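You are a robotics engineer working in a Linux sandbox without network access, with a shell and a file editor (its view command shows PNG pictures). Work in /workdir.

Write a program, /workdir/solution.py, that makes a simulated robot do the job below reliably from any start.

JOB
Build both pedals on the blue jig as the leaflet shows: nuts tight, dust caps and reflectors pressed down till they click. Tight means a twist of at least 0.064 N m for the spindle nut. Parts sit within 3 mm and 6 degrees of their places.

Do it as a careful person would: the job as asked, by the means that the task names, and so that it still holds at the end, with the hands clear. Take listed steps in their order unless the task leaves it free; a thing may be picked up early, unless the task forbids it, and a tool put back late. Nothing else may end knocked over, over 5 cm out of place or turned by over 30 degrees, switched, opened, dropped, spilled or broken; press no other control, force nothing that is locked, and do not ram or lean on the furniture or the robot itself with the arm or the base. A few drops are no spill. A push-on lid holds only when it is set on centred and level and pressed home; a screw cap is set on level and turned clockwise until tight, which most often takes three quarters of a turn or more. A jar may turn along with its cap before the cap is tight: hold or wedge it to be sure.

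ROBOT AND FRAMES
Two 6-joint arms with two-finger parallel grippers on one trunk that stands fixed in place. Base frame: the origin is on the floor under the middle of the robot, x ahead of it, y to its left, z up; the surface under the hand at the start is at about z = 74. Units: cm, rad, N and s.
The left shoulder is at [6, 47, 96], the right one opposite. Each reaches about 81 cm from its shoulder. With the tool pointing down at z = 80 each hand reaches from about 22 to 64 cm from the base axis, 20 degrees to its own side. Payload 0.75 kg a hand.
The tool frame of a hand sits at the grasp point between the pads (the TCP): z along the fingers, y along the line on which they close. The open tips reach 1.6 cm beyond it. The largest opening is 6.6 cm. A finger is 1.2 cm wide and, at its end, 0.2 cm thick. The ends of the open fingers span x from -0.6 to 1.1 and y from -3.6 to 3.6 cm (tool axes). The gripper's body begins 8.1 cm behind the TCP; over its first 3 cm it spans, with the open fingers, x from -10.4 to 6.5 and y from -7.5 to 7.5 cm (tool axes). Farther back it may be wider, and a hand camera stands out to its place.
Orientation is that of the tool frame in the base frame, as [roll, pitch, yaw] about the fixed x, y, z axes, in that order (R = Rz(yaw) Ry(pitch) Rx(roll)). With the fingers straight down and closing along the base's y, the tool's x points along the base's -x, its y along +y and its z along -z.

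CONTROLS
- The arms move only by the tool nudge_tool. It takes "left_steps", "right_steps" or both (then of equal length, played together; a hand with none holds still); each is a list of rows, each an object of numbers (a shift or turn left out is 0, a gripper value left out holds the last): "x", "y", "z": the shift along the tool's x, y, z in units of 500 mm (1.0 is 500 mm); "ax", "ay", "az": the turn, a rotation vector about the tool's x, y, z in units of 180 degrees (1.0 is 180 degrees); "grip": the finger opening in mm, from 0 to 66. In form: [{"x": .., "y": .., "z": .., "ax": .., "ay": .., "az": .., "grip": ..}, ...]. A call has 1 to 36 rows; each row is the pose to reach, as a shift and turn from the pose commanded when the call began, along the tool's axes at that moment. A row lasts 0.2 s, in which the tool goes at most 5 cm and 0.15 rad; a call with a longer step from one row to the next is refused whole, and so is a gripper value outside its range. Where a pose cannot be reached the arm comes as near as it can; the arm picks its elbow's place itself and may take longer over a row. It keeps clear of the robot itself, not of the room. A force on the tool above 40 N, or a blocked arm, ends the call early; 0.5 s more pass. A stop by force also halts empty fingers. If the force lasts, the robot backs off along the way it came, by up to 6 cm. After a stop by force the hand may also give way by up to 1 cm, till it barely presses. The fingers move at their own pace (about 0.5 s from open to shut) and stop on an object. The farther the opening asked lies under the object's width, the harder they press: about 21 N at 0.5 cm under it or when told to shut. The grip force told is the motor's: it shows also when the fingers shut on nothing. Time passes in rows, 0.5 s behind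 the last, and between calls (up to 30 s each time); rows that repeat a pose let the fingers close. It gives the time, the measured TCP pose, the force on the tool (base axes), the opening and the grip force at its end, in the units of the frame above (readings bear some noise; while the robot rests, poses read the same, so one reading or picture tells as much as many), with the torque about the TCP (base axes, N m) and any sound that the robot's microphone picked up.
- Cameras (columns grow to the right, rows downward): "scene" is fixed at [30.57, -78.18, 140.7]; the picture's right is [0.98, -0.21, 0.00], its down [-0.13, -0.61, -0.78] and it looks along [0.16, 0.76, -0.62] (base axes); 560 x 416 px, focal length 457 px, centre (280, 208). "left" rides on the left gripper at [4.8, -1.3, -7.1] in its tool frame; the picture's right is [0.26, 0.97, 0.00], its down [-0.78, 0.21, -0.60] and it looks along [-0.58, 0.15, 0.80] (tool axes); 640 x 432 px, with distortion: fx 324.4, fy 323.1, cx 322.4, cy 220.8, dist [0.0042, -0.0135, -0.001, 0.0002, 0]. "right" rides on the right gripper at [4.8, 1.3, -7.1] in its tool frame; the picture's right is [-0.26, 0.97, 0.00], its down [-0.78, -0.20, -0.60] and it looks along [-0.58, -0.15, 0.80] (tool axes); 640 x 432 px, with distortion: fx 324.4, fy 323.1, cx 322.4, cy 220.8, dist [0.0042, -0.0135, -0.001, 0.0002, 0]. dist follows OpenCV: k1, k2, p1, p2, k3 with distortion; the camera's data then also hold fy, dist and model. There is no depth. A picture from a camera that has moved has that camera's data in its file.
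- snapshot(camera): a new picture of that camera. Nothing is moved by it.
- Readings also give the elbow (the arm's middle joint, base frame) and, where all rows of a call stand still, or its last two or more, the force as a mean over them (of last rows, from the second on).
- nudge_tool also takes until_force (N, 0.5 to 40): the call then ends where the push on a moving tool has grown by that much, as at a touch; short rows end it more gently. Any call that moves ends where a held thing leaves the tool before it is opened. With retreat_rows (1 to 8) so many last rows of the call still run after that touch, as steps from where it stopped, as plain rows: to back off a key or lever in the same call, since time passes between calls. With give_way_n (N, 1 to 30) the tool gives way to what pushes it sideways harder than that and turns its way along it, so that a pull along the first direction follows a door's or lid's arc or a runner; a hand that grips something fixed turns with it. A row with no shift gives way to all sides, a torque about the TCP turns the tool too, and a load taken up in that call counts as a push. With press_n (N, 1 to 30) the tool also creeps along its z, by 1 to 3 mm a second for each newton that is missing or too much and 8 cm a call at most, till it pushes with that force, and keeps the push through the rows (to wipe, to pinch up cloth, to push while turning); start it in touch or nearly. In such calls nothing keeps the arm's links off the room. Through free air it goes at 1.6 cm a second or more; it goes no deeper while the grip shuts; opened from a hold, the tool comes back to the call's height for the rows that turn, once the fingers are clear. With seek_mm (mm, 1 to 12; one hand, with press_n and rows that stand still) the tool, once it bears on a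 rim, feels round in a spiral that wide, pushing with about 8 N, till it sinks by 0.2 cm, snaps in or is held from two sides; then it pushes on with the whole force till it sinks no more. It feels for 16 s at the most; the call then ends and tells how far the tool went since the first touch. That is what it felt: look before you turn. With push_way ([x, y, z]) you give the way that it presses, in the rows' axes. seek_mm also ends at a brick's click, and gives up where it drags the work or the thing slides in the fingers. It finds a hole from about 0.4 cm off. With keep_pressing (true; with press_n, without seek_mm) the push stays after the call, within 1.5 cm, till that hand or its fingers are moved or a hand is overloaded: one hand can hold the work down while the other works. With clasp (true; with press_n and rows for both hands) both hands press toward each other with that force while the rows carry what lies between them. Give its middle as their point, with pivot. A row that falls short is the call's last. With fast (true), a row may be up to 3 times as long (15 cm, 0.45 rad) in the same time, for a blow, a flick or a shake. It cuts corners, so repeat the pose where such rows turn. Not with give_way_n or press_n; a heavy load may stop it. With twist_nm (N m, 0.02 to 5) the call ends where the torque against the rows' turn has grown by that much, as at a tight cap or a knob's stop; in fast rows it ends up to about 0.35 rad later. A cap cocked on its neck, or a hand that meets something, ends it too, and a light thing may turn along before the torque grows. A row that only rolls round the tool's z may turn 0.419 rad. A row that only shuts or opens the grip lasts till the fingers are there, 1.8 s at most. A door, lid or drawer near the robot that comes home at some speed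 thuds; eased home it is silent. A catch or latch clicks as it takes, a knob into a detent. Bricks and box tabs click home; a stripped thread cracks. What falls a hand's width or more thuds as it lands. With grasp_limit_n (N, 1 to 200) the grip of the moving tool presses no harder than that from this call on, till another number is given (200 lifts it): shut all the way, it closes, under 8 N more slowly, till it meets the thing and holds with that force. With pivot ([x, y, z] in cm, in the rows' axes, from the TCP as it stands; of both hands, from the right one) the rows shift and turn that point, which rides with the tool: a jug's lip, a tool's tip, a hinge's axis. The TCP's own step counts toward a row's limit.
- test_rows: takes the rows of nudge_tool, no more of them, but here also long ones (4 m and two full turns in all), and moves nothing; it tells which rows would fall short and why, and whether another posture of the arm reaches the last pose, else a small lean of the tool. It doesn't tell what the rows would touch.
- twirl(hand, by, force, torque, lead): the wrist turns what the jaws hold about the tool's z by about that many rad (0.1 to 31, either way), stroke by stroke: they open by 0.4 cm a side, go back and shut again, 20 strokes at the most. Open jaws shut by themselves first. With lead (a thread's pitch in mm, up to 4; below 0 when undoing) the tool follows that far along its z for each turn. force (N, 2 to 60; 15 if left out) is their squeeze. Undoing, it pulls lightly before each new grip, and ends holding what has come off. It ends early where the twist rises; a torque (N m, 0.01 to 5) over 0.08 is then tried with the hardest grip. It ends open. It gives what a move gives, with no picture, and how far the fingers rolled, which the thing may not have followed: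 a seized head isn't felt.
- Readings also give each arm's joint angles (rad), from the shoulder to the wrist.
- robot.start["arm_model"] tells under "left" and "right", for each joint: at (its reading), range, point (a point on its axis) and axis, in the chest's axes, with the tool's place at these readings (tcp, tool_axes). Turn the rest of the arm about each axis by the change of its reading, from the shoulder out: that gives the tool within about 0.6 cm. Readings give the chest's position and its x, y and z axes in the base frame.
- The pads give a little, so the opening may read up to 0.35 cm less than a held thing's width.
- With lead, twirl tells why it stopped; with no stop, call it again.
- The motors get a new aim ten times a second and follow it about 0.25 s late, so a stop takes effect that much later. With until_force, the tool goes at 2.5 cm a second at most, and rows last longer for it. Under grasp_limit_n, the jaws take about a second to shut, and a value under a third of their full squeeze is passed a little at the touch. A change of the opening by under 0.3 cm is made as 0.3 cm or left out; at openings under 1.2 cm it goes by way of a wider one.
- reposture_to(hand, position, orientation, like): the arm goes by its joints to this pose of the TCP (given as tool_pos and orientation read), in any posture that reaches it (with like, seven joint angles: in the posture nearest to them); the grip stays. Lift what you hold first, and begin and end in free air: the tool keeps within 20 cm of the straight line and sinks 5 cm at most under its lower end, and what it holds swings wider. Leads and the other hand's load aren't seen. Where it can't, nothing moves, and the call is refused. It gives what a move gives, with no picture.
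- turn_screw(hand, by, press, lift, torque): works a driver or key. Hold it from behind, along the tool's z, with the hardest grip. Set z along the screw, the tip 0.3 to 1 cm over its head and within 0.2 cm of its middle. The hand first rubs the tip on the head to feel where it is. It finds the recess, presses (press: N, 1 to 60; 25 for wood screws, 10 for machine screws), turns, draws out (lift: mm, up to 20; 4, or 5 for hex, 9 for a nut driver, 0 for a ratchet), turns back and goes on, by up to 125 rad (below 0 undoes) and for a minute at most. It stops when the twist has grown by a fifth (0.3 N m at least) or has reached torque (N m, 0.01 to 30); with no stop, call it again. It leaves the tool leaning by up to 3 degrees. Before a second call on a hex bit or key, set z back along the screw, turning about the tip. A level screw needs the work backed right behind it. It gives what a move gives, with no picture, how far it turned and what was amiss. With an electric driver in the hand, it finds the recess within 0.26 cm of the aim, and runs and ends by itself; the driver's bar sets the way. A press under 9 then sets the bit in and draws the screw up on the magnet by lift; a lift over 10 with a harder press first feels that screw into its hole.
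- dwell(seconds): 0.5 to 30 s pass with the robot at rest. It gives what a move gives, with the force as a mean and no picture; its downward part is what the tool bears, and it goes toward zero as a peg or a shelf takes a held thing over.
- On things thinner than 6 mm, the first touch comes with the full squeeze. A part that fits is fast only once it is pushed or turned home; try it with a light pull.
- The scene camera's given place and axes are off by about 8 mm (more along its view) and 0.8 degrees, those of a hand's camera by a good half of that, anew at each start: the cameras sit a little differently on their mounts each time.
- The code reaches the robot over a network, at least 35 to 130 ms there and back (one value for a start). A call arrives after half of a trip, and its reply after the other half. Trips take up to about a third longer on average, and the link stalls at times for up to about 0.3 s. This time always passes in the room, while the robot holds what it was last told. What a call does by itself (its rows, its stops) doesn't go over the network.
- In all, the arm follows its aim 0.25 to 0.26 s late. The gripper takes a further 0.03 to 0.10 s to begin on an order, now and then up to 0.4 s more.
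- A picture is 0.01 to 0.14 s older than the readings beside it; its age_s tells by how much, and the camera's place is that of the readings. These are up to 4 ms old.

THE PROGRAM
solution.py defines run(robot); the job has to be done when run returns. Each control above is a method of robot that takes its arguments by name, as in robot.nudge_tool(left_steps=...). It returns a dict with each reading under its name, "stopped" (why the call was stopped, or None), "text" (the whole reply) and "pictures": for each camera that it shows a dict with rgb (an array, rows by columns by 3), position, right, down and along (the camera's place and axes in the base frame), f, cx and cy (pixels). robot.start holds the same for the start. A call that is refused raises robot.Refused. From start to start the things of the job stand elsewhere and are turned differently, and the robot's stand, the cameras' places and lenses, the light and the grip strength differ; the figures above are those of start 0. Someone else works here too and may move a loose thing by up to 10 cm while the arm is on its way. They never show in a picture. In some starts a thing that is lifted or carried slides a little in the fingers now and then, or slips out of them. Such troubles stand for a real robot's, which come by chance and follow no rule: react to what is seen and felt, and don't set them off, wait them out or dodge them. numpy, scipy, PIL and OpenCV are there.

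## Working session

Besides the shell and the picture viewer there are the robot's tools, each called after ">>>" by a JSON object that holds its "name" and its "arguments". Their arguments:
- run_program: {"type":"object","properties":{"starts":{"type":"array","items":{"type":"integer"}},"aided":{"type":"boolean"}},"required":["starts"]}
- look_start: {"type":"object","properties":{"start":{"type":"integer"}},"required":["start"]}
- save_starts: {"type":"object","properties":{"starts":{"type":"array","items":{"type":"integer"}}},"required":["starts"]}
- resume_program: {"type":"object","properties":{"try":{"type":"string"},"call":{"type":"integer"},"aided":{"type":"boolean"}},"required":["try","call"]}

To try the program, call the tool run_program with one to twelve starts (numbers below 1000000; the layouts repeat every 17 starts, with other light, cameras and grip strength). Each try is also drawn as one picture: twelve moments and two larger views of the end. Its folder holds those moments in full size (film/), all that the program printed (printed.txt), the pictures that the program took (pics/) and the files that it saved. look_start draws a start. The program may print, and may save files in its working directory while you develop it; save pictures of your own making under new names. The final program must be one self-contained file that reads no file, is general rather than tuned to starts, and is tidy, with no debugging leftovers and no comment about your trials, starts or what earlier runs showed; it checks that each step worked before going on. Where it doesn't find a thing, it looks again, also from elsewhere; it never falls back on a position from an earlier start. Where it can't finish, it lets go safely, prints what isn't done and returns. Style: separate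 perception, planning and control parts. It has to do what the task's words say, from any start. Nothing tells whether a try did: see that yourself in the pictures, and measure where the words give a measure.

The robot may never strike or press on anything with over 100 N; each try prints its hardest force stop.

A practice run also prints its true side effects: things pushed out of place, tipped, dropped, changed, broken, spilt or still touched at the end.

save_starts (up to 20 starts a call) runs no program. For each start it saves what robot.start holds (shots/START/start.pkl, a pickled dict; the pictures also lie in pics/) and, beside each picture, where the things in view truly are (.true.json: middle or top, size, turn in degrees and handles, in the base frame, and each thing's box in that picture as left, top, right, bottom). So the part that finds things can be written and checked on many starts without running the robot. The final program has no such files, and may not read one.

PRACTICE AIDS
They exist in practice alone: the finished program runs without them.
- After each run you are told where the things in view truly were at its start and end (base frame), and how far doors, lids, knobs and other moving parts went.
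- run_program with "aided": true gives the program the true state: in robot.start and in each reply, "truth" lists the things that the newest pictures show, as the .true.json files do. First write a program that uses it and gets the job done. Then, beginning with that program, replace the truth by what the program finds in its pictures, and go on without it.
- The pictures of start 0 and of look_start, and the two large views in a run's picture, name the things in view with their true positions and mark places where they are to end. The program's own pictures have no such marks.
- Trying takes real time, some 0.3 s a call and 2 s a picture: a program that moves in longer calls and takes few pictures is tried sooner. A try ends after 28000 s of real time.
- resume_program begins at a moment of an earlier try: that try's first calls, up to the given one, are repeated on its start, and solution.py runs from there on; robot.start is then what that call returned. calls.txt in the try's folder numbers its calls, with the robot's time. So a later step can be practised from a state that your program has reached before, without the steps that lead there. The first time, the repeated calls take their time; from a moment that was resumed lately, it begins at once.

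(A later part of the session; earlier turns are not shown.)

```bash
cd /workdir; cat src/pa_job.py src/p8_arm.py
```

```text
# ======================================================================================
# The job
# ======================================================================================

class Job:
    """Takes the leaflet's steps in their order, each on both pedals."""

    STEPS = ('spindle', 'seal', 'inner bearing', 'body', 'outer bearing', 'washer', 'nut', 'cap', 'reflector')
    LOOKOUTS = ((42, 45), (41, 24), (40, 4), (61, 4), (62, 25), (62, 46))
    IN_LINE = math.pi / 2

    def __init__(self, robot):
        self.robot, self.scene = robot, Scene(robot)
        self.planner = Planner(self.scene)
        self.workers = {hand: Worker(robot, self.scene, self.planner, hand) for hand in self.scene.hands}
        self.places, self.crooked, self.sights = [], [], 0

    def use(self, hand):
        """The worker of a hand, with the other hand out of its way."""
        for worker in self.workers.values():
            if worker.hand is not hand:
                worker.park()
        return self.workers[hand]

    def attempt(self, action, *arguments):
        """Tries an action until it works, a few times at most; tells whether it did."""
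        for _ in range(6):
            try:
                action(*arguments)
                return True
            except (Mishap, self.robot.Refused) as mishap:
                print(f'Mishap: {mishap}.')
        return False

    # ----- finding things

    def view_of(self, point, distance, sight=-EZ, hands=None, spun=None):
        hand, tool = self.planner.vantage(point, distance, sight, hands)
        worker = self.use(hand)
        worker.travel(tool, None if worker.load else 6.6)
        return worker.look(spun=spun) if self.scene.fixed else self.scene.view(hand)

    def next_sight(self):
        """A line of sight: straight down at first, and then slanting in ever new directions."""
        self.sights += 1
        return -EZ + 0.55 * (self.sights > 1) * rz(2.2 * self.sights) @ EX

    def views_around(self, point, distance):
        views = []
        for _ in range(3):
            with contextlib.suppress(Mishap):
                views.append(self.view_of(point, distance, self.next_sight()))
        return views

    def survey(self):
        """Views of the whole table."""
        sight, views = self.next_sight(), []
        for hand, (x, y) in itertools.product(self.scene.hands, self.LOOKOUTS):
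            with contextlib.suppress(Mishap):
                views.append(self.view_of(np.array([x, y * hand.side, TABLE]), 32, sight, [hand]))
        return views

    def explore(self):
        """Finds everything, and gives each pedal the parts on its own side."""
        scene = self.scene
        scene.fixed = []
        views = self.survey()
        with scene.recalling():
            if not scene.lay_out(views):
                raise Mishap('the jig and the trays were not found')
            for part in scene.parts:
                if part.state == 'lost':
                    scene.spot(part, views)
        for part in scene.parts:
            if part.state == 'lost':
                with contextlib.suppress(Mishap):
                    self.find(part)
        for kind in self.STEPS:
            parts = sorted((part for part in scene.parts if part.name == kind), key=lambda part: -part.position[1])
            wanted = itertools.product(scene.pedals.values(), (1, -1) if kind == 'reflector' else (0,))
            self.places += [Place(pedal, kind, part, end) for (pedal, end), part in zip(wanted, parts)]

    def find(self, part):
        """Looks for a lost part around where it was last, and then all over the table."""
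        last = np.array([*part.centre[:2], TABLE + 2])
        if not (on_table(last) and self.follow_up(part, self.views_around(last, 30), last, 30)
                or self.follow_up(part, self.survey(), last, np.inf)):
            part.reset(None, pose(last), spread(0, 0))
            raise Mishap(f'the {part.name} was not found')

    def follow_up(self, part, views, last, within):
        """Looks closely at whatever may be a part in some views, and at its holder; tells whether it was found."""
        with self.scene.recalling():
            leads = Hunt(self.scene, part, views).leads(last, within) if views else []
        if part.tray and np.linalg.norm(((home := part.tray.pose @ part.home)[:3, 3] - last)[:2]) < min(within, 2.5):
            leads.append(home)
        for lead in leads:
            part.reset(None, lead, spread(0, 0))
            part.state = 'free'
            close = self.views_around(part.centre, 14 + 1.5 * part.shape.radius)
            with self.scene.recalling():
                if self.scene.spot(part, close, part.centre, part.shape.radius + 3):
                    return True
        return False

    def sits(self, place):
        """Looks whether a part that was lost over its place has got into it."""
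        part, last, seat = place.part, place.part.pose, place.pose(place.fit.seat)
        if np.linalg.norm((part.centre - seat[:3, 3])[:2]) < 3:
            for across in (-0.4, 0.4):
                sight = np.array([1.8 if place.fit.lean > 0 else 0.4, across, -1])
                with contextlib.suppress(Mishap):
                    view = self.view_of(apply(seat, part.shape.middle), 11 + part.shape.radius, sight, spun=place.pedal.body)
                    place.take(place.yaw_of(last))
                    if self.scene.confirms(view.recall(self.scene.things), part):
                        return True
                    part.reset(None, last, spread(0, 0))
                    part.lose()
        return False

    # ----- the steps

    def build(self, place):
        """Brings a part to its place and does what makes it stay there."""
        part, pedal = place.part, place.pedal
        for _ in range(8):
            if part.state != 'built':
                self.bring(place)
        if part.state != 'built':
            raise Mishap(f'the {part.name} does not get to its place')
        if place.kind == 'body':
            pedal.body = part
            self.turn(pedal, self.IN_LINE, math.pi, 10 * DEG)
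        elif place.kind == 'nut':
            self.tighten(place)
        elif place.kind in SNAPS and not place.clicked:
            self.press(place)
        place.done = True

    def leg(self, place, detour=None):
        """The next leg of a part's way. A loose part that allows no grasp may have been seen wrongly."""
        leg = self.planner.plan(place, detour)
        if leg.hand is None:
            if place.part.parent is None:
                place.part.lose()
            raise Mishap(f'no grasp takes the {place.kind} to its place')
        return leg

    def bring(self, place, detour=None):
        """Takes a part one leg nearer to its place."""
        part = place.part
        if part.state != 'held':
            for lost in self.scene.parts:
                if lost.state == 'lost' and lost is not part and lost.position.any():
                    with contextlib.suppress(Mishap):
                        self.find(lost)
            if part.state == 'lost':
                if self.sits(place):
                    return
                self.find(part)
            self.make_way(place)
            leg = self.leg(place, detour)
            self.use(leg.hand).inspect(part, leg.grasp)
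            leg = self.leg(place, detour)
            self.use(leg.hand).pick(part, leg.grasp)
        leg = self.leg(place, detour)
        if leg.final:
            self.use(leg.hand).insert(place, leg.target)
        else:
            self.use(leg.hand).set_down(leg.target)

    def bring_forward(self, place):
        """Moves a loose part to a handier spot, if by its turn the pedals would bar the way to it."""
        earlier = [one for one in self.places[:self.places.index(place)] if not one.done]
        with self.scene.imagining([(one.part, one.base, one.local(one.fit.seat, self.IN_LINE)) for one in earlier]):
            later = self.planner.plan(place).cost
        if later > self.planner.REGRASP and later > self.planner.plan(place, True).cost + 2:
            self.bring(place, True)

    def make_way(self, place):
        """Turns a body on its spindle, if it is in the way of a part or holds a channel out of reach."""
        detour = False if place.end else None
        best = (self.planner.plan(place, detour).cost, None, 0)
        pedals = [place.pedal] if place.end else self.scene.pedals.values()
        for pedal, by in itertools.product(pedals, sorted(np.arange(-165, 181, 15) * DEG, key=abs)[1:]):
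            if pedal.body and best[0] > (5 if place.end else 30) + abs(by) and (place.end or abs(by) < 1.6):
                with self.scene.imagining([(pedal.body, pedal.sway, pedal.body.local @ pose(axes=rz(by)))]):
                    option = self.planner.plan(place, detour).cost + 3 + abs(by), pedal, by
                best = min(best, option, key=lambda one: one[0])
        _, pedal, by = best
        if pedal:
            self.turn(pedal, pedal.yaw + by, 2 * math.pi, 7 * DEG)

    def turn(self, pedal, yaw, period, tolerance):
        """Pushes a body round until it has a yaw; each push goes farther by what the last one that way fell short."""
        short = {1: 0.0, -1: 0.0}
        for _ in range(10):
            before = pedal.yaw
            by = wrap(yaw - before, period)
            if abs(by) < tolerance:
                return
            way = int(np.sign(by))
            by = by / math.ceil(abs(by) / (65 * DEG)) + way * short[way]
            hand, end, axes = self.planner.sweep(pedal.body, by)
            self.use(hand).sweep(pedal.body, by, end, axes)
            short[way] = np.clip(way * wrap(before + by - pedal.yaw), -4 * DEG, 10 * DEG)
        raise Mishap('the body does not turn as it should')

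    def tighten(self, place):
        """Screws a nut tight. All tries hold the tool the same way, so that their twists compare."""
        pedal = place.pedal
        place.wrench = place.wrench or (*self.planner.fingertips(
            apply(pedal.sway.pose, (NUT_HOME + 0.6) * EZ), 0.3, 2.3, (0, -STROKE / 2, -STROKE), skip=[place.part]), [])
        hand, axes, idle = place.wrench
        try:
            self.use(hand).tighten(place.part, pedal, axes, idle)
        finally:
            self.workers[hand].back_off(4)
        with contextlib.suppress(Mishap):
            self.view_of(pedal.body.centre, 20, hands=[hand], spun=pedal.body)

    def press(self, place):
        """Presses a cap or a reflector home. One that stays silent under the hardest push twice may be home already."""
        part, pedal = place.part, place.pedal
        length = math.atan2(part.pose[1, 1], part.pose[0, 1])
        hand, axes = self.planner.fingertips(apply(part.pose, (part.shape.points[:, 2].max() + 0.4) * EZ), 0.02, 0, (0,),
                                             lambda azimuth: abs(place.end) * (wrap(azimuth - length, math.pi) / 0.4) ** 2, [part])
        place.clicked = any(self.use(hand).press(part, pedal, axes) for _ in range(2)) or self.is_home(place)
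        if not place.clicked:
            raise Mishap(f'the {part.name} does not click')
        place.take(place.yaw_of(part.pose))

    def is_home(self, place):
        """Looks from the side whether a part is as deep as it goes."""
        part = place.part
        part.loosen(spread([0, 0, 0.25], 0))
        self.view_of(apply(part.pose, part.shape.points[:, 2].max() * EZ), 13, 1.8 * EX - EZ, spun=place.pedal.body)
        return part.local[2, 3] < SNAPS[place.kind].home + 0.12

    def straighten(self, pedal):
        """Sees that a body is in line with the jig."""
        self.view_of(pedal.body.centre, 20, spun=pedal.body)
        self.turn(pedal, self.IN_LINE, math.pi, 2.5 * DEG)

    def work(self):
        for worker in self.workers.values():
            self.attempt(worker.park)
        if not self.places and not self.attempt(self.explore):
            return
        for place in self.places:
            if place.kind in ('body', 'cap') and place.part.state == 'free' and not self.places[0].done:
                self.attempt(self.bring_forward, place)
                self.attempt(self.empty_hands)
        for k, place in enumerate(self.places):
            if not place.done and all(one.done or one.end for one in self.places[:k] if one.pedal is place.pedal):
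                self.attempt(self.build, place)
                self.attempt(self.empty_hands)
        self.crooked = [pedal for pedal in self.scene.pedals.values() if pedal.body and not self.attempt(self.straighten, pedal)]

    def empty_hands(self):
        for worker in self.workers.values():
            if worker.load:
                worker.set_down(self.planner.parking(worker.load))

    def finish(self):
        """Lets go, takes the hands clear and tells what is not done."""
        self.attempt(self.empty_hands)
        for worker in self.workers.values():
            self.attempt(worker.park)
        undone = [str(place) for place in self.places if not place.done] if self.places else ['the whole job']
        undone += ['bringing a body in line with the jig'] * len(self.crooked)
        print('Not done: ' + ', '.join(undone) + '.' if undone else 'Both pedals are built.')


def run(robot):
    job = Job(robot)
    try:
        job.work()
    finally:
        job.finish()
# ======================================================================================
# Control: moving one soft arm
# ======================================================================================

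class Arm:
    """Moves a hand. Every joint trails its command by its sag and friction, so the command leads it by that much."""

    STIFFNESS = np.array([60.0, 260.0, 285.0, 77.0, 120.0, 10.0])

    def __init__(self, robot, hand):
        self.robot, self.hand, self.kinematics = robot, hand, hand.kinematics
        self.command = hand.read_pose
        self.heading = np.zeros(6)
        self.learned = {-1: np.zeros(6), 1: np.zeros(6)}
        self.reply, self.clicks = {}, 0

    def _band(self, q, heading):
        """The lead at which each joint starts to move in its heading; for a heading of 0, its sag."""
        _, points, lines = self.kinematics.forward(q)
        centres = np.array([points[2] / 2, (points[2] + points[3]) / 2, points[3] + 8 * self.kinematics.sign * lines[5]])
        shoulder = np.sum(np.cross(centres, -EZ) @ lines[1]) * 0.088
        elbow = np.sum(np.cross(centres[1:] - points[2], -EZ) @ lines[2]) * 0.088
        sag = np.array([0, -2.4 - 2.25 * shoulder, -1.6 * elbow, 0, -3.5, 0]) / 1000
        friction = np.array([3, 6.5 + abs(shoulder), 6, 0.5, 0.7, 1]) / 1000
        ahead, back = (1 + heading) / 2, (1 - heading) / 2
        return sag + heading * friction + ahead * self.learned[1] + back * self.learned[-1]

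    def _send(self, commands, grip, options):
        """Plays joint commands as rows; tells whether the call ran to its end."""
        poses = [self.command]
        for q in commands:
            last, target = poses[-1], shifted(self.kinematics.forward(q)[0], self.hand.shoulder)
            count = max(1, math.ceil(steps_between(last, target, 4.8, 0.145)))
            poses += [blend(last, target, (k + 1) / count) for k in range(count)]
        for first in range(1, len(poses), 36):
            rows = []
            for target in poses[first:first + 36]:
                local = inverse(self.command) @ target
                values = np.concatenate([local[:3, 3] / 50, turn_vector(local[:3, :3]) / math.pi])
                rows.append(dict(zip(('x', 'y', 'z', 'ax', 'ay', 'az'), map(float, values))))
                if grip is not None:
                    rows[-1]['grip'] = float(np.clip(10 * grip, 0, 66))
            self._take(self.robot.nudge_tool(**{self.hand.name + '_steps': rows}, **options), target)
            if self.reply['stopped'] or any('out of reach' in key for key in self.reply):
                self._take_up_command()
                return False
        return True

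    def _take(self, reply, command):
        self.reply, self.command = reply, command
        self.clicks += any(word in str(reply.get('heard')) for word in ('snap', 'click'))
        self.hand.read(reply)

    def _take_up_command(self):
        """After a call that ended early the command is unknown, so it is set anew where the arm stands."""
        self.heading, self.command = np.zeros(6), self.hand.latest
        q = self.hand.joints + self._band(self.hand.joints, self.heading)
        target = shifted(self.kinematics.forward(q)[0], self.hand.shoulder)
        with contextlib.suppress(self.robot.Refused):
            self._take(self.robot.reposture_to(
                hand=self.hand.name, position=target[:3, 3].tolist(), like=np.insert(q, 2, 0.0).tolist(),
                orientation=Rotation.from_matrix(target[:3, :3]).as_euler('xyz').tolist()), target)

    def follow(self, path, grip=None, rest=1, free=True, **options):
        """Takes the joints through a path of readings; in free air it learns from where they end."""
        start = previous = self.hand.joints
        commands = []
        for q in path:
            self.heading = np.where(np.abs(q - previous) > 2e-4, np.sign(q - previous), self.heading)
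            commands.append(q + self._band(q, self.heading))
            previous = q
        done = self._send(commands + commands[-1:] * rest, grip, options)
        if done and free:
            miss = np.clip(previous - self.hand.joints, -0.01, 0.01) * ((self.hand.joints - start) * self.heading > 0.01)
            for way in (-1, 1):
                self.learned[way] += np.where(self.heading == way, miss * [0.1, 0.3, 0.1, 0.03, 0.05, 0.03], 0)
        return done

    @property
    def commanded(self):
        return self.kinematics.solve(shifted(self.command, -self.hand.shoulder))

    def move(self, target, step=2.5, **options):
        return self.follow(straight(self.hand, self.hand.tool.pose, target, step), **options)

    def grip(self, opening, rows=1, **options):
        """Opens or shuts the fingers while the arm keeps its command."""
        return self._send([self.commanded] * rows, opening, options)

    def wait(self):
        self._take(self.robot.dwell(seconds=0.5), self.command)

    def edge(self, point, across, down=0.0):
        """One small step of a point of the tool, on top of the command. Waist and wrist take it across,
        since they have little friction; the whole arm takes it down."""
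        q, command = self.hand.joints, self.commanded
        jacobian, shares = self.kinematics.jacobian(q, point), np.array([1, 0, 0.15, 0.4, 1, 0])
        columns = jacobian[:2] * shares
        step = columns.T @ np.linalg.solve(columns @ columns.T + np.eye(2), across) * shares
        if down:
            sink = np.linalg.solve(jacobian.T @ jacobian + 0.002 * np.eye(6), -down * jacobian[2])
            self.heading = np.sign(sink)
            slack = (self._band(q, self.heading) - (command - q))[1] * self.heading[1]
            step += sink + np.eye(6)[1] * max(slack - 0.004, 0) * self.heading[1]
        return self._send([command + step], None, {})

    def push(self, tool, point, way, forces):
        """With the tool about at a pose, pushes a point of it one way with each of some forces in turn."""
        q = self.hand.joints_for(tool)
        torques = way @ self.kinematics.jacobian(q, point)[:3] / 100
        self.heading = np.sign(torques)
        return self._send([q + self._band(q, self.heading) + torques * force / self.STIFFNESS for force in forces], None, {})
```

```bash
cd /workdir; sed -n '/#30 /,/#70 /p' runs/045_start113/log.txt | cut -c1-200; sed -n '/#89 /,/#200 /p' runs/045_start113/log.txt | cut -c1-200 | head -90
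```

```text
#30   look left tray 0.98/194
#30   track spindle 0.81/207 spindle free [67.7 23.3 81.7] tilt 0 yaw 4
#30 plan 0.9 left final pt [0.  0.  4.2] skew 0 way 0 az -16 lean 35 at [67.7 23.3 80.2] -> az -80 lean 35 at [54.1 12.8 80.5]
#30 PICK left
#32   look left tray 0.98/174
#32   track spindle 0.77/272 spindle free [67.7 23.3 81.7] tilt 0 yaw 4
#34   look left tray 0.98/181
#34   track spindle 0.75/299 spindle free [67.7 23.3 81.7] tilt 0 yaw 5
#36   settled [-0.01 -0.14  0.85] F [-4.3  1.4  2. ]
#37   look left tray 0.98/188
#37   track spindle 0.75/266 spindle free [67.7 23.3 81.7] tilt 0 yaw 5
#39   settled [ 0.07 -0.44 -0.26] F [-4.4  2.1  1.1]
#40   grip 0 gap 1.06 N 31.0 Fz 2.7 tz 0.0
#42   track spindle 0.77/324 (array([2.7 , 0.03, 4.15]), array([ -24.42, -144.32,    7.79]))
#42   look left tray 0.97/148
#42 plan 0.3 left final pt [0.  0.  4.2] skew 0 way 0 az -16 lean 35 at [67.8 23.3 83.2] -> az -80 lean 34 at [54.1 12.8 80.6]
#46   grip 0 gap 0.0 N 24.2 Fz 0.3 tz -0.11
#46 DROP spindle held [54.2 12.7 85.2] tilt 0 yaw -60 2 18
#46 MISHAP the spindle has left the fingers
#46 PRINT Mishap: the spindle has left the fingers.
#46 == BUILD the left pedal's spindle t=94 cpu=57
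#48   look left jig 0.96/414 tray 0.86/227
#50   look left jig 0.97/603 tray 0.86/301
#50 FIND spindle lost [54.2 12.7 85.2] tilt 0 yaw -60
#52   look left jig 0.96/343 tray 0.93/317 tray 0.88/151
#55   look left jig 0.98/504 tray 0.86/331
#58   look right jig 0.95/483 tray 0.89/387
#58 leads [array([67.9, 23.6, 81.9]), array([40.2, 22.2, 74.7]), array([72.9, 32.3, 80.3])]
#58 MISHAP neither hand gets there
#61   look left jig 0.91/169 tray 0.87/393 tray 0.84/319
#61 MISHAP neither hand gets there
#64   look left jig 0.93/73 tray 0.88/432
#64 MISHAP neither hand gets there
#66   look left jig 0.86/283 tray 0.84/523
#66 spot True spindle free [67.7 23.2 81.7] tilt 0 yaw 142 [(61, 'spind 0.79/81'), (64, 'spind 0.84/77'), (66, 'spind 0.89/55')]
#66 plan 0.9 left final pt [0.  0.  4.2] skew 0 way 0 az -29 lean 35 at [67.7 23.2 80.2] -> az 10 lean 35 at [54.  12.7 80.5]
#66 INSPECT left
#68   look left tray 0.98/195
#68 spot True spindle free [74.1 20.5 80.3] tilt 1 yaw -57 [(68, 'spind 0.52/155')]
#68 plan 3.9 left final pt [0.  0.  4.2] skew 0 way 0 az -16 lean 49 at [74.  20.6 78.7] -> az -80 lean 49 at [54.1 12.8 80.4]
#68 PICK left
#70   look left
#89   look left tray 0.98/199
#89 spot True spindle free [68.  23.2 81.7] tilt 1 yaw 5 [(89, 'spind 0.82/204')]
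#89 plan 0.9 left final pt [0.  0.  4.2] skew 0 way 0 az -15 lean 34 at [67.9 23.2 80.2] -> az -80 lean 35 at [54.  12.8 80.5]
#89 PICK left
#91   look left tray 0.98/175
#91   track spindle 0.79/268 spindle free [67.9 23.2 81.8] tilt 0 yaw 5
#93   look left tray 0.98/183
#93   track spindle 0.77/295 spindle free [67.8 23.2 81.8] tilt 1 yaw 6
#96   settled [ 0.41 -0.34  1.  ] F [-3.1  2.3  1.4]
#97   look left tray 0.98/175
#97   track spindle 0.74/272 spindle free [67.9 23.2 81.8] tilt 1 yaw 7
#103   settled [ 0.09  0.73 -0.21] F [-0.5 -0.1 -1.4]
#104   grip 0 gap 1.01 N 31.3 Fz -0.3 tz 0.02
#106   track spindle 0.76/328 (array([2.85, 0.02, 4.12]), array([ -26.43, -143.59,    8.4 ]))
#106   look left tray 0.98/143
#106 plan 0.3 left final pt [0.  0.  4.2] skew 0 way 0 az -14 lean 36 at [67.8 23.2 83. ] -> az -81 lean 34 at [54.1 12.7 80.7]
#106 INSERT left
#108   track spindle 0.68/318 (array([2.84, 0.02, 4.15]), array([ -25.99, -144.03,    8.22]))
#108   look left jig 0.96/135 tray 0.78/11
#110   track spindle 0.72/316 (array([2.83, 0.02, 4.16]), array([ -25.7 , -144.2 ,    8.15]))
#110   look left jig 0.95/177 tray 0.58/22
#112   track spindle 0.69/287 (array([2.83, 0.02, 4.16]), array([ -25.45, -144.34,    8.12]))
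#112   look left jig 0.93/183 tray 0.62/53
#112  feel [-1.12  0.29] h 2.35 up 0.00 F [-2.5  1.5  0.1]
#114  sunk to 0.65 F [-2.2  2.7  5.9]
#115   track spindle 0.64/267 (array([2.84, 0.03, 4.14]), array([ -25.04, -144.19,    8.11]))
#115   look left jig 0.89/219 tray 0.62/60
#115  feel [ 0.73 -0.74] h 0.74 up 0.00 F [-2.2  2.7  5.9]
#126  sunk to 0.63 F [-1.9  0.8  6.5]
#127   track spindle 0.71/254 (array([3.21, 0.02, 3.78]), array([ -24.84, -135.99,    9.81]))
#127   look left jig 0.94/206 tray 0.63/57
#127  feel [ 0.14 -2.53] h 0.79 up 0.00 F [-1.9  0.8  6.5]
#162  sunk to 0.98 F [-0.8  0.   5.3]
#163   track spindle 0.68/260 (array([ 3.16, -0.01,  3.79]), array([ -23.98, -136.71,    8.66]))
#163   look left jig 0.94/199 tray 0.62/59
#163  feel [ 1.34 -0.33] h 1.10 up 0.00 F [-0.8  0.   5.3]
#166  sunk to 0.68 F [-3.   2.1  8.2]
#167   track spindle 0.72/250 (array([2.78, 0.02, 4.07]), array([ -24.74, -144.13,    7.53]))
#167   look left jig 0.91/211 tray 0.62/64
#167  feel [-0.08  1.79] h 0.73 up 0.00 F [-3.   2.1  8.2]
#202  sunk to 0.88 F [-3.9  1.4  7.8]
#203   track spindle 0.71/258 (array([2.84, 0.05, 4.03]), array([ -22.14, -143.34,    7.79]))
#203   look left jig 0.84/218 tray 0.63/65
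#203  feel [-0.23 -0.38] h 0.97 up 0.00 F [-3.9  1.4  7.8]
#238  sunk to 0.92 F [-2.9  1.6  5.8]
#239   track spindle 0.72/274 (array([2.85, 0.07, 3.98]), array([ -21.46, -142.81,    8.19]))
#239   look left jig 0.89/206 tray 0.56/33
#239  feel [-0.95  0.76] h 1.01 up 0.00 F [-2.9  1.6  5.8]
#268  sunk to 0.58 F [-0.9  0.6  5.3]
#269   track spindle 0.73/289 (array([2.99, 0.02, 3.69]), array([ -21.7 , -138.79,    8.05]))
#269   look left jig 0.90/221 tray 0.74/19
#269  feel [-0.45 -3.04] h 0.81 up 0.00 F [-0.9  0.6  5.3]
#302  sunk to 1.02 F [-1.6  0.2  6.6]
#303   track spindle 0.78/292 (array([ 3.01, -0.05,  3.63]), array([ -22.22, -137.78,    6.89]))
#303   look left jig 0.96/194 tray 0.61/51
#303  feel [0.84 0.51] h 1.13 up 0.00 F [-1.6  0.2  6.6]
#305  sunk to 1.08 F [-4.3  3.2  6.5]
#306   track spindle 0.76/293 (array([ 3.01, -0.04,  3.61]), array([ -21.18, -137.46,    6.94]))
#306   look left jig 0.95/187 tray 0.65/24
#306  feel [-0.61  1.23] h 1.15 up 0.00 F [-4.3  3.2  6.5]
#308  sunk to 1.09 F [-2.1  0.3  7.5]
#309   track spindle 0.74/288 (array([ 3.01, -0.04,  3.61]), array([ -21.25, -137.4 ,    6.9 ]))
#309   look left jig 0.96/191 tray 0.64/23
#309  feel [0.78 0.46] h 1.15 up 0.00 F [-2.1  0.3  7.5]
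#311  sunk to 1.08 F [-2.7  1.2  5.4]
#312   track spindle 0.72/283 (array([ 3.01, -0.03,  3.62]), array([ -21.18, -137.32,    7.  ]))
#312   look left jig 0.96/193 tray 0.58/27
#312  feel [-0.51  0.48] h 1.13 up 0.00 F [-2.7  1.2  5.4]
#314  sunk to 1.05 F [-0.1  0.4  5. ]
#315   track spindle 0.74/295 (array([ 3.01, -0.03,  3.61]), array([ -21.25, -137.1 ,    7.04]))
#315   look left jig 0.96/195 tray 0.68/37
#315  feel [ 0.29 -0.24] h 1.12 up 0.00 F [-0.1  0.4  5. ]
#317  sunk to 1.09 F [-4.7  1.7  7.5]
#318   track spindle 0.76/295 (array([ 3.01, -0.03,  3.61]), array([ -21.08, -137.04,    7.1 ]))
#318   look left jig 0.93/186 tray 0.75/19
#318  feel [-0.8   0.72] h 1.15 up 0.00 F [-4.7  1.7  7.5]
#320  sunk to 1.07 F [-1.3  0.5  5.9]
#321   track spindle 0.76/294 (array([ 2.99, -0.04,  3.62]), array([ -21.16, -137.33,    6.83]))
#321   look left jig 0.96/194 tray 0.66/46
#321  feel [ 0.77 -0.08] h 1.11 up 0.00 F [-1.3  0.5  5.9]
#323  sunk to 1.04 F [ 0.5 -0.8  7.3]
#324   track spindle 0.77/294 (array([ 2.99, -0.04,  3.62]), array([ -21.21, -137.18,    6.8 ]))
#324   look left jig 0.94/201 tray 0.60/47
#324  feel [ 0.77 -0.76] h 1.08 up 0.00 F [ 0.5 -0.8  7.3]
#326  sunk to 1.04 F [-1.1  0.5  5.7]
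#327   track spindle 0.75/292 (array([ 2.99, -0.03,  3.61]), array([ -21.15, -137.09,    6.88]))
#327   look left jig 0.94/201 tray 0.59/37
#327  feel [-0.44 -0.47] h 1.09 up 0.00 F [-1.1  0.5  5.7]
#329  sunk to 1.06 F [-0.5  0.   5.2]
#330   track spindle 0.74/291 (array([ 2.98, -0.03,  3.62]), array([ -21.07, -137.09,    7.08]))
```

```bash
cd /workdir; cat src/p7_plan.py
```

```text
# ======================================================================================
# Planning: how parts are held and where they go
# ======================================================================================

def tool_axes(azimuth, lean):
    """Fingers that lean from straight down toward an azimuth. The camera rides below them and sees
    the work from the side; with a lean under zero it rides above them and sees the work from the top."""
    return rz(azimuth + math.pi * (lean < 0)) @ ry(math.pi - lean)


PAD = np.array([(x, 0, FINGER_TIP - back) for back in np.arange(0, 3, 0.04)
                for x in np.arange(-0.17 - 0.35 * back, 0.83 + 0.11 * back, 0.04)])


def pad_point(axes, depth):
    """The middle of the pads at a depth over their lowest corner, in the tool's frame."""
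    heights = PAD @ axes[2]
    return PAD[np.abs(heights - heights.min() - depth) < 0.04].mean(0)


def pad_pose(point, axes, depth):
    return pose(point - axes @ pad_point(axes, depth), axes)


# The tool's pose on a part, the point held, the turn that the closing fingers give the part, and the ways
# in which the hand may come: from 0, along the fingers, to 1, straight down.
Grasp = collections.namedtuple('Grasp', 'tool point width opening skew cost ways')


def grasps(point, width, opening, depth, leans, azimuths=(0,), skews=(0,), about=EZ, cost=0.0):
    """Grasps of a point from many ways, in degrees; with no depth, by the very ends of the fingers.
    They are skewed about z for a part that stands, and about x for one that lies."""
    result = []
    for lean, sign, azimuth, skew in itertools.product(leans, (1, -1), azimuths, skews):
        vector = rz(azimuth * DEG) @ about * skew * DEG
        axes = turn(vector) @ tool_axes(azimuth * DEG, sign * lean * DEG)
        pad = pad_point(axes * np.sign(90 - lean), depth) if depth else np.array([0.3, 0, 1.2])
        result.append(Grasp(pose(point - axes @ pad, axes), np.array(point, float), width, opening, vector,
                            cost + (skew / 14) ** 2, (0, 0.5, 1) if depth else (0,)))
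    return result


# The grasps with a cost are for parts that stand awkwardly or have fallen over.
LEANS, SKEWS = (26, 33, 40, 47, 54), (0, 10, -10, 20, -20)
GRASPS = {
    'spindle': (grasps((0, 0, 4.2), 1.12, 3.0, 1.15, (35, 42, 49, 55), range(0, 60, 10))
                + grasps((0, 0, 4.2), 1.12, 2.6, None, (45, 60, 75, 90, 105, 120, 135), (0, 20, 40), cost=3)
                + grasps((0, 0, 7.5), 0.9, 2.2, None, (45, 60, 75, 90, 105, 120, 135), (0, 20, 40), cost=5)
                + grasps((0, 0, 4.6), 1.1, 4.0, None, (45, 60, 120, 135), (0, 20, 40), (25, -25, 45, -45), EX, cost=5)),
    'seal': grasps((0, 0, 0.15), 2.1, 3.4, 0.55, LEANS),
    'inner bearing': grasps((0, 0, 0.25), 2.14, 3.4, 0.65, LEANS),
    'outer bearing': grasps((0, 0, 0.25), 1.62, 3.0, 0.5, LEANS),
    'washer': grasps((0, 0, 0.1), 1.6, 3.0, 0.45, LEANS),
    'nut': (grasps((0, 0, 0.3), 1.3, 2.8, 0.5, LEANS, (30,), SKEWS)
            + grasps((0, 0, 0.3), 1.4, 2.8, None, (40, 50, 60, 75, 90, 110), cost=8)),
    'cap': (grasps((0, 0, 1.1), 2.58, 4.0, 0.7, (*LEANS, 61, 68, 126, 133, 140))
            + grasps((0, 0, 1.5), 2.58, 3.8, 0.5, range(38, 54, 2), (0, 5), cost=2)),
    'reflector': (grasps((0, 0, 5.7), 0.44, 2.4, 0.6, (24, 30, 36, 42, 48, 54), (90,))
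                  + grasps((0, 0, 5.6), 1.3, 2.8, 0.5, (38, 45, 52), cost=3)
                  + grasps((0, 0, 3.0), 1.28, 3.6, None, (45, 60, 90, 120, 135), (0,), (0, 25, -25, 45, -45), EX, cost=9)),
    'body': (grasps((0, 0, 8.0), 2.04, 4.5, 1.1, (12, *LEANS, 61), skews=SKEWS)
             + grasps((2.6, 0, 7.9), 1.98, 4.5, 0.9, (*LEANS, 61), (0, 180), SKEWS, cost=2)
             + grasps((0, 0, 8.65), 2.06, 3.4, 0.22, (40, 47, 54, 61, 68), range(40, 150, 10), cost=4)
             + grasps((0, 0, 5.7), 1.82, 3.2, None, (58, 64, 70), (90,), cost=7)
             + grasps((0, 0, 2.9), 1.82, 3.2, None, (90, 110, 122), (90,), cost=9)
             + grasps((0, 0, 0.2), 2.56, 3.8, None, (112, 125, 140), (70, 90, 110), cost=9)
             + grasps((2.6, 0, 1.1), 1.98, 4.0, None, (125, 135, 145), (0, 180), (0, 15, -15), cost=5)
             + grasps((-3.7, 0, 4.5), 1.98, 4.8, None, (45, 60, 90, 120, 135), (0,), (0, 25, -25), EX, cost=9))}
GRIP_LIMITS = {'seal': 8, 'cap': 22}

# The heights of a part's foot where it meets what takes it, where it is surely in, where it is let go
# and where it then rests; how far off centre it may be; the lean that shows the work best, and the
# cost of leaning the other way.
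Fit = collections.namedtuple('Fit', 'entry deep release seat snug lean other_way')
FITS = {
    'spindle': Fit(1.9, 0.45, 0.05, 0.0, 0.3, 35, 4),
    'seal': Fit(SPINDLE_LENGTH, 4.0, 2.9, 2.35, 0.4, 33, 4),
    'inner bearing': Fit(SPINDLE_LENGTH, 4.2, 3.15, 2.65, 0.4, 33, 4),
    'body': Fit(SPINDLE_LENGTH, 2.98, 2.7, 2.65, 0.4, 36, 1),
    'outer bearing': Fit(SPINDLE_LENGTH, 12.3, 11.85, 10.97, 0.15, -33, 12),
    'washer': Fit(SPINDLE_LENGTH, 12.3, 11.95, 11.45, 0.15, -33, 12),
    'nut': Fit(SPINDLE_LENGTH, 12.75, 11.9, 12.45, 0.1, -33, 12),
    'cap': Fit(SPINDLE_LENGTH, 11.36, 10.9, 11.25, 0.1, -33, 3),
    'reflector': Fit(FRAME_TOP, 4.3, 3.4, 2.6, 0.4, 42, 15)}

# The parts that click: the height of their foot once they have, and the hardest push to give them.
Snap = collections.namedtuple('Snap', 'home force')
SNAPS = {'cap': Snap(11.1, 56), 'reflector': Snap(2.4, 40)}


class Place:
    """Where a part of a kind belongs on a pedal; reflectors have one at each end of the body."""

    def __init__(self, pedal, kind, part, end=0):
        self.pedal, self.kind, self.part, self.end, self.fit = pedal, kind, part, end, FITS[kind]
        self.yaws = np.arange(0, {'body': 180, 'nut': 60}.get(kind, 1), 10) * DEG
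        self.clicked, self.wrench, self.done = False, None, False

    def __str__(self):
        return f"the {'left' if self.pedal.side > 0 else 'right'} pedal's {self.kind}"

    @property
    def base(self):
        return self.pedal.body if self.end else self.pedal.sway

    def local(self, height, yaw=0.0):
        return pose((self.end * CHANNEL_X, 0, height), rz(yaw))

    def pose(self, height, yaw=0.0):
        return self.base.pose @ self.local(height, yaw)

    def yaw_of(self, part_pose):
        return math.atan2(*(inverse(self.base.pose) @ part_pose)[1::-1, 0])

    def take(self, yaw):
        """From now on the part is expected at rest in this place."""
        doubt = spread(0.01, [0.1, 0.1, 0]) if self.kind == 'spindle' else spread([0.03, 0.03, 0.06], [0.4, 0.4, 3])
        self.part.reset(self.base, self.local(SNAPS[self.kind].home if self.clicked else self.fit.seat, yaw), doubt)
        self.part.state = 'built'


# ======================================================================================
# Planning: reach, room and ways
# ======================================================================================

def gripper_points(side):
    """Points on the gripper's bar, housing and cameras, in the tool's frame."""
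    def prism(half, corners):
        return np.array([(x, y, z) for y in (-half, half) for x, z in corners], float), 'black'

    return Shape([box((-3.2, 2.9), 7.6, (-11.1, -8.1), 'black'), box(3, 4, (-23, -11.1), 'black'),
                  prism(2.3, ((-10.5, -9.4), (-6.4, -11.3), (-11.7, -12), (-7.6, -13.9))),
                  prism(2, ((-7, -11.5), (-7.6, -13.9), (-2.5, -11.5), (-2.5, -15))),
                  box((3.9, 6.5), (-1.3 * side - 1.2, -1.3 * side + 1.2), (-9.3, -6.7), 'black')]).surface(1.1)


GRIPPER = {side: gripper_points(side) for side in (1, -1)}
FINGER = finger_shape(1).surface(0.7)
STAND_FRONT, STAND_TOP = 18.0, 85.0
STAND_OFF = 7.0
LIFT = 2.6
RUN_UP = 14 * DEG


@functools.cache
def load_points(kind):
    return SHAPES[kind].surface(0.9)


def raised(tools, height):
    """One pose or many, moved up."""
    result = np.array(tools)
    result[..., 2, 3] += height
    return result


def backed(tools, way):
    """One pose of the tool or many, drawn back along the fingers."""
    return tools @ pose(-way * EZ)


def approach(tool, way, share):
    """The pose that lies a share of the stand-off before a grasp, on one of its ways."""
    return shifted(tool, share * (STAND_OFF - 2 * way) * unit(way * EZ - (1 - way) * tool[:3, 2]))


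def push_pose(body_pose, angle, way, end, axes):
    """The tool's pose at which shut fingertips touch one end of a body that has turned by an angle, to turn it on one way."""
    frame = body_pose @ pose(axes=rz(angle))
    ahead = frame[:3, 1] * end * way
    tips = np.vstack([(PAD + np.outer(0.18 + 0.43 * (FINGER_TIP - PAD[:, 2]), EY)) * [1, side, 1] for side in (1, -1)]) @ axes.T
    tips = tips[tips[:, 2] < tips[:, 2].min() + 0.65]
    middle = np.array([*tips[:, :2].mean(0), tips[:, 2].min()])
    contact = apply(frame, (4.0 * end, -0.99 * end * way, FRAME_TOP - 0.65))
    return pose(contact - middle - ahead * ((tips - middle) @ ahead).max(), axes)


def blend(start, end, share):
    """The pose that lies a share of the way from start to end."""
    rotation = turn(share * turn_vector(end[:3, :3] @ start[:3, :3].T)) @ start[:3, :3]
    return pose(start[:3, 3] + share * (end[:3, 3] - start[:3, 3]), rotation)


def steps_between(start, end, shift, angle):
    """How many steps of a shift and an angle at most lie between two poses, as a fraction."""
    far = np.linalg.norm(end[:3, 3] - start[:3, 3]) / shift
    return max(far, np.linalg.norm(turn_vector(end[:3, :3] @ start[:3, :3].T)) / angle)


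def straight(hand, start, end, step):
    """Joint readings along the straight way of the true tool from one pose to another."""
    count = max(1, math.ceil(steps_between(start, end, step, step * 0.045)))
    return [hand.kinematics.confine(hand.joints_for(blend(start, end, (k + 1) / count))) for k in range(count)]


def paced(hand, corners, step):
    """Joint readings through others, with even steps of the tool that start and end gently."""
    fine = np.vstack([np.linspace(a, b, math.ceil(np.abs(b - a).max() / 0.06) + 2)[:-1]
                      for a, b in zip(corners, corners[1:])] + [corners[-1]])
    tools = [hand.tool_at(q) for q in fine]
    way = np.cumsum([0] + [steps_between(a, b, step, 0.135) + 1e-9 for a, b in zip(tools, tools[1:])])
    count = math.ceil(way[-1]) + 1
    steps = np.minimum(1, np.minimum(np.arange(count) + 1, count - np.arange(count)) / 2)
    marks = np.cumsum(steps) * way[-1] / steps.sum()
    return list(np.column_stack([np.interp(marks, way, column) for column in fine.T]))


# The first leg of a part's way: who takes it how, where it goes, and whether that is its place.
Leg = collections.namedtuple('Leg', 'cost hand grasp target final')


class Planner:
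    """Weighs poses by how easily an arm reaches them and how much room they leave."""

    REGRASP = 9.0

    def __init__(self, scene):
        self.scene = scene

    @staticmethod
    def strain(hand, runs):
        """The cost of holding each run of tool poses (poses by runs): a stretched arm or straight wrist is unsteady."""
        q = hand.joints_for(np.asarray(runs))
        cost = (0.89 / np.maximum(q[..., 2], 0.1)) ** 5 + (0.25 / np.maximum(q[..., 4], 0.01)) ** 2
        cost += np.sum((np.maximum(np.abs(q[..., 3:]) - [1.4, 1.75, 2.5], 0) / [0.7, 0.2, 0.35]) ** 2, axis=-1)
        cost += (np.maximum(q[..., 1] - 1.16, 0) / 0.03) ** 2
        smooth = np.abs(np.diff(q, axis=0)).max(axis=(0, -1), initial=0) < 1.4
        return np.where(hand.kinematics.allows(q).all(0) & smooth, (cost.max(0) + cost[0]) / 2, np.inf)

    @staticmethod
    def _points(hand, tool, gap, load):
        """Points on the gripper with the forearm, and on the fingers with their load."""
        elbow, wrist = hand.kinematics.forward(hand.joints_for(tool))[1][2:4] + hand.shoulder
        forearm = np.linspace(wrist, elbow, 12)[:, None] + 4.5 * np.vstack([np.eye(3), -np.eye(3)])
        tips = [(FINGER + gap / 2 * EY) * [1, side, 1] for side in (1, -1)]
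        tips += [apply(load.local, load_points(load.name))] if load else []
        return np.vstack([apply(tool, GRIPPER[hand.side]), *forearm]), apply(tool, np.vstack(tips))

    def room(self, hand, tool, gap, load=None, skip=()):
        """How far the gripper, and how far the fingers with their load, stay from everything else."""
        bulk, tips = self._points(hand, tool, gap, load)
        points = np.vstack([bulk, tips])
        free = np.concatenate([bulk[:, 2], tips[:, 2] + 0.5]) - self.scene.floor
        free = np.minimum(free, np.maximum(points[:, 0] - STAND_FRONT, points[:, 2] - STAND_TOP))
        for thing in self.scene.things:
            if thing not in skip and thing.parent is not hand.tool:
                local = apply(inverse(thing.pose), points)
                near = np.linalg.norm(local - thing.shape.middle, axis=1) < thing.shape.radius + 3
                if near.any():
                    free[near] = np.minimum(free[near], thing.shape.distance(local[near]))
        return free[:len(bulk)].min(), free[len(bulk):].min()

    def crowding(self, hand, tools, gap, skip=()):
        """The cost of the least room at some poses."""
        cost = 0.0
        for tool in tools:
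            bulk, tips = self.room(hand, tool, gap, skip=skip)
            if bulk < 0.3 or tips < -0.1:
                return np.inf
            cost = max(cost, (max(1.6 - bulk, 0) / 0.5) ** 2 + (max(0.5 - tips, 0) / 0.3) ** 2)
        return cost

    def choose(self, runs, costs, gap, hands=None, skip=()):
        """The cost, hand and index of the best of many runs of tool poses (poses by runs)."""
        hands, runs, best = hands or self.scene.hands, np.asarray(runs), (np.inf, None, None)
        totals = np.array([self.strain(hand, runs) + costs for hand in hands])
        for h, k in zip(*np.unravel_index(np.argsort(totals, axis=None)[:300], totals.shape)):
            if totals[h, k] >= best[0] - 0.2:
                break
            total = totals[h, k] + self.crowding(hands[h], runs[:, k], gap, skip)
            best = (total, hands[h], k) if total < best[0] else best
        if best[1] is None:
            raise Mishap('neither hand gets there')
        return best

    def _aloft(self, hand, tool, height, gap, load):
        """A pose raised until nothing hangs under a height, and drawn in and righted as far as the arm needs."""
        tool = raised(tool, max(0, height - np.vstack(self._points(hand, tool, gap, load))[:, 2].min()))
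        wrist = tool[:3, 3] - Kinematics.HAND * tool[:3, 2] - hand.shoulder
        excess = np.hypot(*wrist[:2]) - math.sqrt(max(58.8 ** 2 - wrist[2] ** 2, 400))
        return hand.tool_at(hand.kinematics.confine(hand.joints_for(shifted(tool, -max(excess, 0) * unit(wrist * [1, 1, 0])))))

    def route(self, hand, target, gap, load=None):
        """Joint readings on the lowest way to a pose that keeps well clear of everything."""
        start, best = hand.tool.pose, (-np.inf, None)
        ends = [(end[:3, 3], min(self.room(hand, end, gap, load)) - 0.3) for end in (start, target)]
        for height in (0, 80, 85, 91, 94, 98, 102):
            first, last = (self._aloft(hand, end, height, gap, load) if height else end for end in (start, target))
            rise = [hand.joints, *straight(hand, start, first, 2)]
            drop = [hand.joints_for(last), *straight(hand, last, target, 2)]
            legs = ((rise, 3.0), ([rise[-1], drop[0]], 4.2), (drop, 3.0))
            path = [q for corners, step in legs if np.abs(corners[-1] - corners[0]).max() > 0.004
                    for q in paced(hand, corners, step)] or drop[-1:]
            margin, toll = 0.0, 0.015 * max(height - 80, 0)
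            for tool in map(hand.tool_at, path):
                need = min(2.2, *(room + 0.25 * np.linalg.norm(tool[:3, 3] - at) for at, room in ends))
                margin = min(margin, min(self.room(hand, tool, gap, load)) - need)
                if margin - toll < best[0]:
                    break
            best = max(best, (margin - toll, path), key=lambda pair: pair[0])
            if margin == 0:
                break
        if best[0] < -1.9:
            raise Mishap('no free way leads there')
        return best[1]

    def vantage(self, point, distance, sight=-EZ, hands=None):
        """A hand and a pose from which its camera sees a point, about along a line of sight."""
        options = []
        for hand in hands or self.scene.hands:
            axes = [tool_axes(azimuth * DEG, lean * DEG) for azimuth in range(-120, 121, 12) for lean in range(-59, 45, 8)]
            cameras = np.array([pose(axes=one) for one in axes]) @ hand.mount
            tools = np.array([pose(point - distance * camera[:3, 2] - camera[:3, 3], one) for camera, one in zip(cameras, axes)])
            costs = 30 * (1 - cameras[:, :3, 2] @ unit(sight)) + 0.3 * np.abs(hand.joints_for(tools) - hand.joints).max(1)
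            with contextlib.suppress(Mishap):
                cost, _, k = self.choose([tools], costs, 6.6, [hand])
                options.append((cost, hand, tools[k]))
        if not options:
            raise Mishap('neither hand gets a view there')
        return min(options, key=lambda option: option[0])[1:]

    def fingertips(self, point, depth, gap, azimuths, costs=lambda azimuth: 0, skip=()):
        """A hand and the tool's axes for working at a point with the pads, while the tool turns by some azimuths."""
        attitudes = [(azimuth * DEG, lean * DEG) for azimuth in range(-110, 111, 5) for lean in (-44, -36, -28, 22, 30, 37, 44, 51)]
        runs = [[pad_pose(point, tool_axes(azimuth + by, lean), depth) for azimuth, lean in attitudes] for by in azimuths]
        totals = [((lean - 30 * DEG * np.sign(lean)) / 0.3) ** 2 + (lean < 0) + costs(azimuth) for azimuth, lean in attitudes]
        _, hand, k = self.choose([*runs, backed(np.array(runs[0]), 4)], totals, gap, skip=skip)
        return hand, tool_axes(*attitudes[k])

    def sweep(self, body, by):
        """A hand, an end of the body and the tool's axes for pushing the body round by an angle."""
        options = [(end, tool_axes(azimuth * DEG, lean * DEG)) for end in (1, -1) for azimuth in range(-105, 106, 15)
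                   for lean in (-38, -25, 15, 30, 43)]
        angles = np.linspace(-RUN_UP * np.sign(by), by, 4)
        runs = np.array([[push_pose(body.pose, angle, np.sign(by), *option) for option in options] for angle in angles])
        riding = [thing for thing in self.scene.things if body in (thing, thing.parent)]
        _, hand, k = self.choose([raised(runs[0], 3), *runs], 0, 0, skip=riding)
        return hand, *options[k]

    def _rests(self, part):
        """Poses in which a part may be set down on clear spots of the table; a body that has fallen over may be laid down."""
        ways = RESTS[part.name] + (LANDINGS['body'][:2] if part.name == 'body' and part.axis[2] < 0.5 else [])
        grid = np.array([(x, y, TABLE + 0.3) for x in np.arange(29.0, 52) for y in np.arange(-54.0, 55)])
        reach = max(part.shape.radius, 2.0) + 2.5
        for thing in self.scene.things:
            if thing is not part:
                grid = grid[thing.shape.distance(apply(inverse(thing.pose), grid), reach) >= reach]
        spots = {tuple(grid[np.argmin(np.linalg.norm(grid[:, :2] - wish, axis=1)), :2])
                 for wish in ((34, 0), (41, 0), (38, 9), (38, -9), (48, 48), (48, -48)) if len(grid)}
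        return [resting(part.shape, rz(yaw) @ axes, np.array([*spot, TABLE])) for spot in sorted(spots) for axes in ways
                for yaw in np.arange(0, 360 if abs(axes[2, 2]) < 0.5 else PERIODS.get(part.name, 1), 20) * DEG]

    def parking(self, part):
        """The pose on the table in which a held part is set down most easily; if need be, just as it hangs."""
        rests = self._rests(part)
        low = part.pose[2, 3] - apply(part.pose, part.shape.points)[:, 2].min()
        hanging = [pose((*rest[:2, 3], TABLE + low), part.pose[:3, :3]) for rest in rests[::3]]
        tools = np.reshape(rests + hanging, (-1, 4, 4)) @ inverse(part.local)
        costs = (np.arccos(np.clip(-tools[:, 2, 2], -1, 1)) / 0.7) ** 4 + 30 * (np.arange(len(tools)) >= len(rests))
        return (rests + hanging)[self.choose([raised(tools, 0.5), raised(tools, LIFT)], costs, part.grasp.opening, [part.holder])[2]]

    def grasp_pose(self, part_pose, grasp, share=0.0):
        """The tool's pose for a grasp, raised where the fingertips would dig into what lies under the part;
        or the pose a share of the stand-off before that."""
        tool = part_pose @ grasp.tool
        level = self.scene.level_at(apply(part_pose, [grasp.point]))[0]
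        return approach(raised(tool, max(0, level + 0.06 - apply(tool, PAD)[:, 2].min())), grasp.ways[0], share)

    def plan(self, place, detour=None):
        """The first leg of the best way to bring a part to its place. With a detour the part is set down
        in between; if that is left open, only where it pays. A leg of infinite cost means there is no way."""
        leg = self._search(place, self._rests(place.part) if detour else [], detour)
        if detour is None and leg.cost > self.REGRASP + 5:
            leg = self._search(place, self._rests(place.part), detour)
        return leg

    def _search(self, place, rests, detour):
        """Finds the cheapest chain of grasps over a part's poses; room is only checked along chains that look best."""
        part, fit, hands = place.part, place.fit, self.scene.hands
        holds = GRASPS[part.name] + ([part.grasp._replace(tool=inverse(part.local))] if part.state == 'held' else [])
        spins = np.array([pose(axes=rz(yaw * DEG)) for yaw in range(0, 360, PERIODS.get(part.name, 10))])
        poses, stops = np.array([part.pose, *rests, *(place.pose(fit.release + 0.4, yaw) for yaw in place.yaws)]), len(rests) + 1
        tools = poses[:, None, None] @ (spins @ np.array([hold.tool for hold in holds])[:, None])
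        rises = np.where(np.arange(len(poses)) < stops, LIFT, fit.entry + 0.8 - fit.release)

        tilt, slope = np.arccos(np.clip(-tools[..., 2, 2], -1, 1)) / DEG, np.abs(tools[..., 2, 1])
        attitude = (np.maximum(tilt - 45, 0) / 15) ** 2 + (slope / 0.2) ** 2
        attitude[stops:] = ((tilt[stops:] - abs(fit.lean)) / 14) ** 2 + fit.other_way * (tools[stops:, ..., 2, 0] * fit.lean > 0)
        attitude[stops:] += (part.name == 'body') * np.abs(place.yaws - math.pi / 2)[:, None, None]
        attitude[1:stops] += self.REGRASP
        usable = (tilt < 74) & (slope < 0.45)
        cost = np.full((len(hands), *usable.shape), np.inf)
        some = tools[usable]
        for h, hand in enumerate(hands):
            runs = [backed(some, STAND_OFF), some, raised(some, rises[np.nonzero(usable)[0]])]
            cost[h][usable] = self.strain(hand, runs[1:]) + attitude[usable] + np.minimum(0.1 * self.strain(hand, runs[:2]), 4)
        checked, fitted = np.zeros(cost.shape, bool), {}
        if part.state == 'held':
            cost[:, 0], checked[:, 0] = np.inf, True
            cost[hands.index(part.holder), 0, -1, 0] = 0

        for _ in range(600):
            chain, total = self._cheapest(cost, stops, np.array([hold.cost for hold in holds]), detour)
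            fresh = [index for index in chain if not checked[index]]
            if not fresh:
                break
            for h, p, g, s in fresh:
                tool = self.grasp_pose(poses[p] @ spins[s], holds[g]) if p < stops else tools[p, g, s]
                extra, fitted[h, p, g, s] = self._access(hands[h], tool, rises[p], holds[g], p == 0, part)
                cost[h, p, g, s] += extra
                checked[h, p, g, s] = True
        if fresh or not chain:
            return Leg(np.inf, None, None, None, False)
        (h, _, g, s), (_, p, _, t) = chain[:2]
        grasp = fitted.get(chain[0], holds[g])
        grasp = grasp._replace(tool=spins[s] @ grasp.tool, point=apply(spins[s], grasp.point), skew=apply(spins[s], grasp.skew))
        return Leg(total, hands[h], grasp, tools[p, g, t] @ inverse(grasp.tool), p >= stops)

    def _access(self, hand, tool, rise, grasp, taking, part):
        """The cost of the room at a grasp, over it and on the best way to it or from it; and the grasp with that way.
        A grasp like one that has failed costs more. Where things stand close beside a loose part, the fingers open less."""
        toll, opening = 0.0, grasp.opening
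        if taking and part.parent is None:
            toll, opening = min((extra + (max(0.6 - self.room(hand, raised(tool, 0.55), gap, skip=[part])[1], 0) / 0.15) ** 2, gap)
                                for extra, gap in ((0, opening), (1.5, grasp.width + 0.9 + 3 * np.linalg.norm(grasp.skew))))
        toll += taking * sum(6 / (1 + steps_between(tool, failed, 1.0, 0.2) ** 4) for failed in part.failures)
        gap, best = opening - 0.4 * (not taking), (np.inf, 0)
        least = self.crowding(hand, [tool, raised(tool, rise / 2), raised(tool, rise)], gap, [part])
        for way in grasp.ways if taking else (0,):
            run = [approach(tool, way, share) for share in (0.5, 1)]
            if least + 2 * way < best[0] and hand.reaches(run[1]):
                best = min(best, (max(least, self.crowding(hand, run, gap, [part])) + 2 * way, way))
        return best[0] + toll, grasp._replace(opening=opening, ways=best[1:])

    @staticmethod
    def _cheapest(cost, stops, grasp_costs, detour):
        """The indices (hand, pose, grasp, spin) of takes and puts from the first pose to a pose beyond stops, and their cost."""
        def onward(end=None):
            return (least + value[:, None])[:, 1:end].min(1, initial=np.inf) + grasp_costs

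        least, value = cost.min(3), np.where(np.arange(cost.shape[1]) < stops, np.inf, 0)
        for _ in range(2 * (stops > 1)):
            value[:stops] = (least[:, :stops] + onward()[:, None]).min(axis=(0, 2))
        end = stops if detour else None
        total, chain, p = (least[:, 0] + onward(end)).min(), [], 0
        while p < stops and np.isfinite(total) and len(chain) < 8:
            h, g = np.unravel_index(np.argmin(least[:, p] + onward(end)), least[:, p].shape)
            following = 1 + np.argmin((least[h, :, g] + value)[1:end])
            chain += [(h, at, g, np.argmin(cost[h, at, g])) for at in (p, following)]
            p, end = following, None
        return chain, total
```

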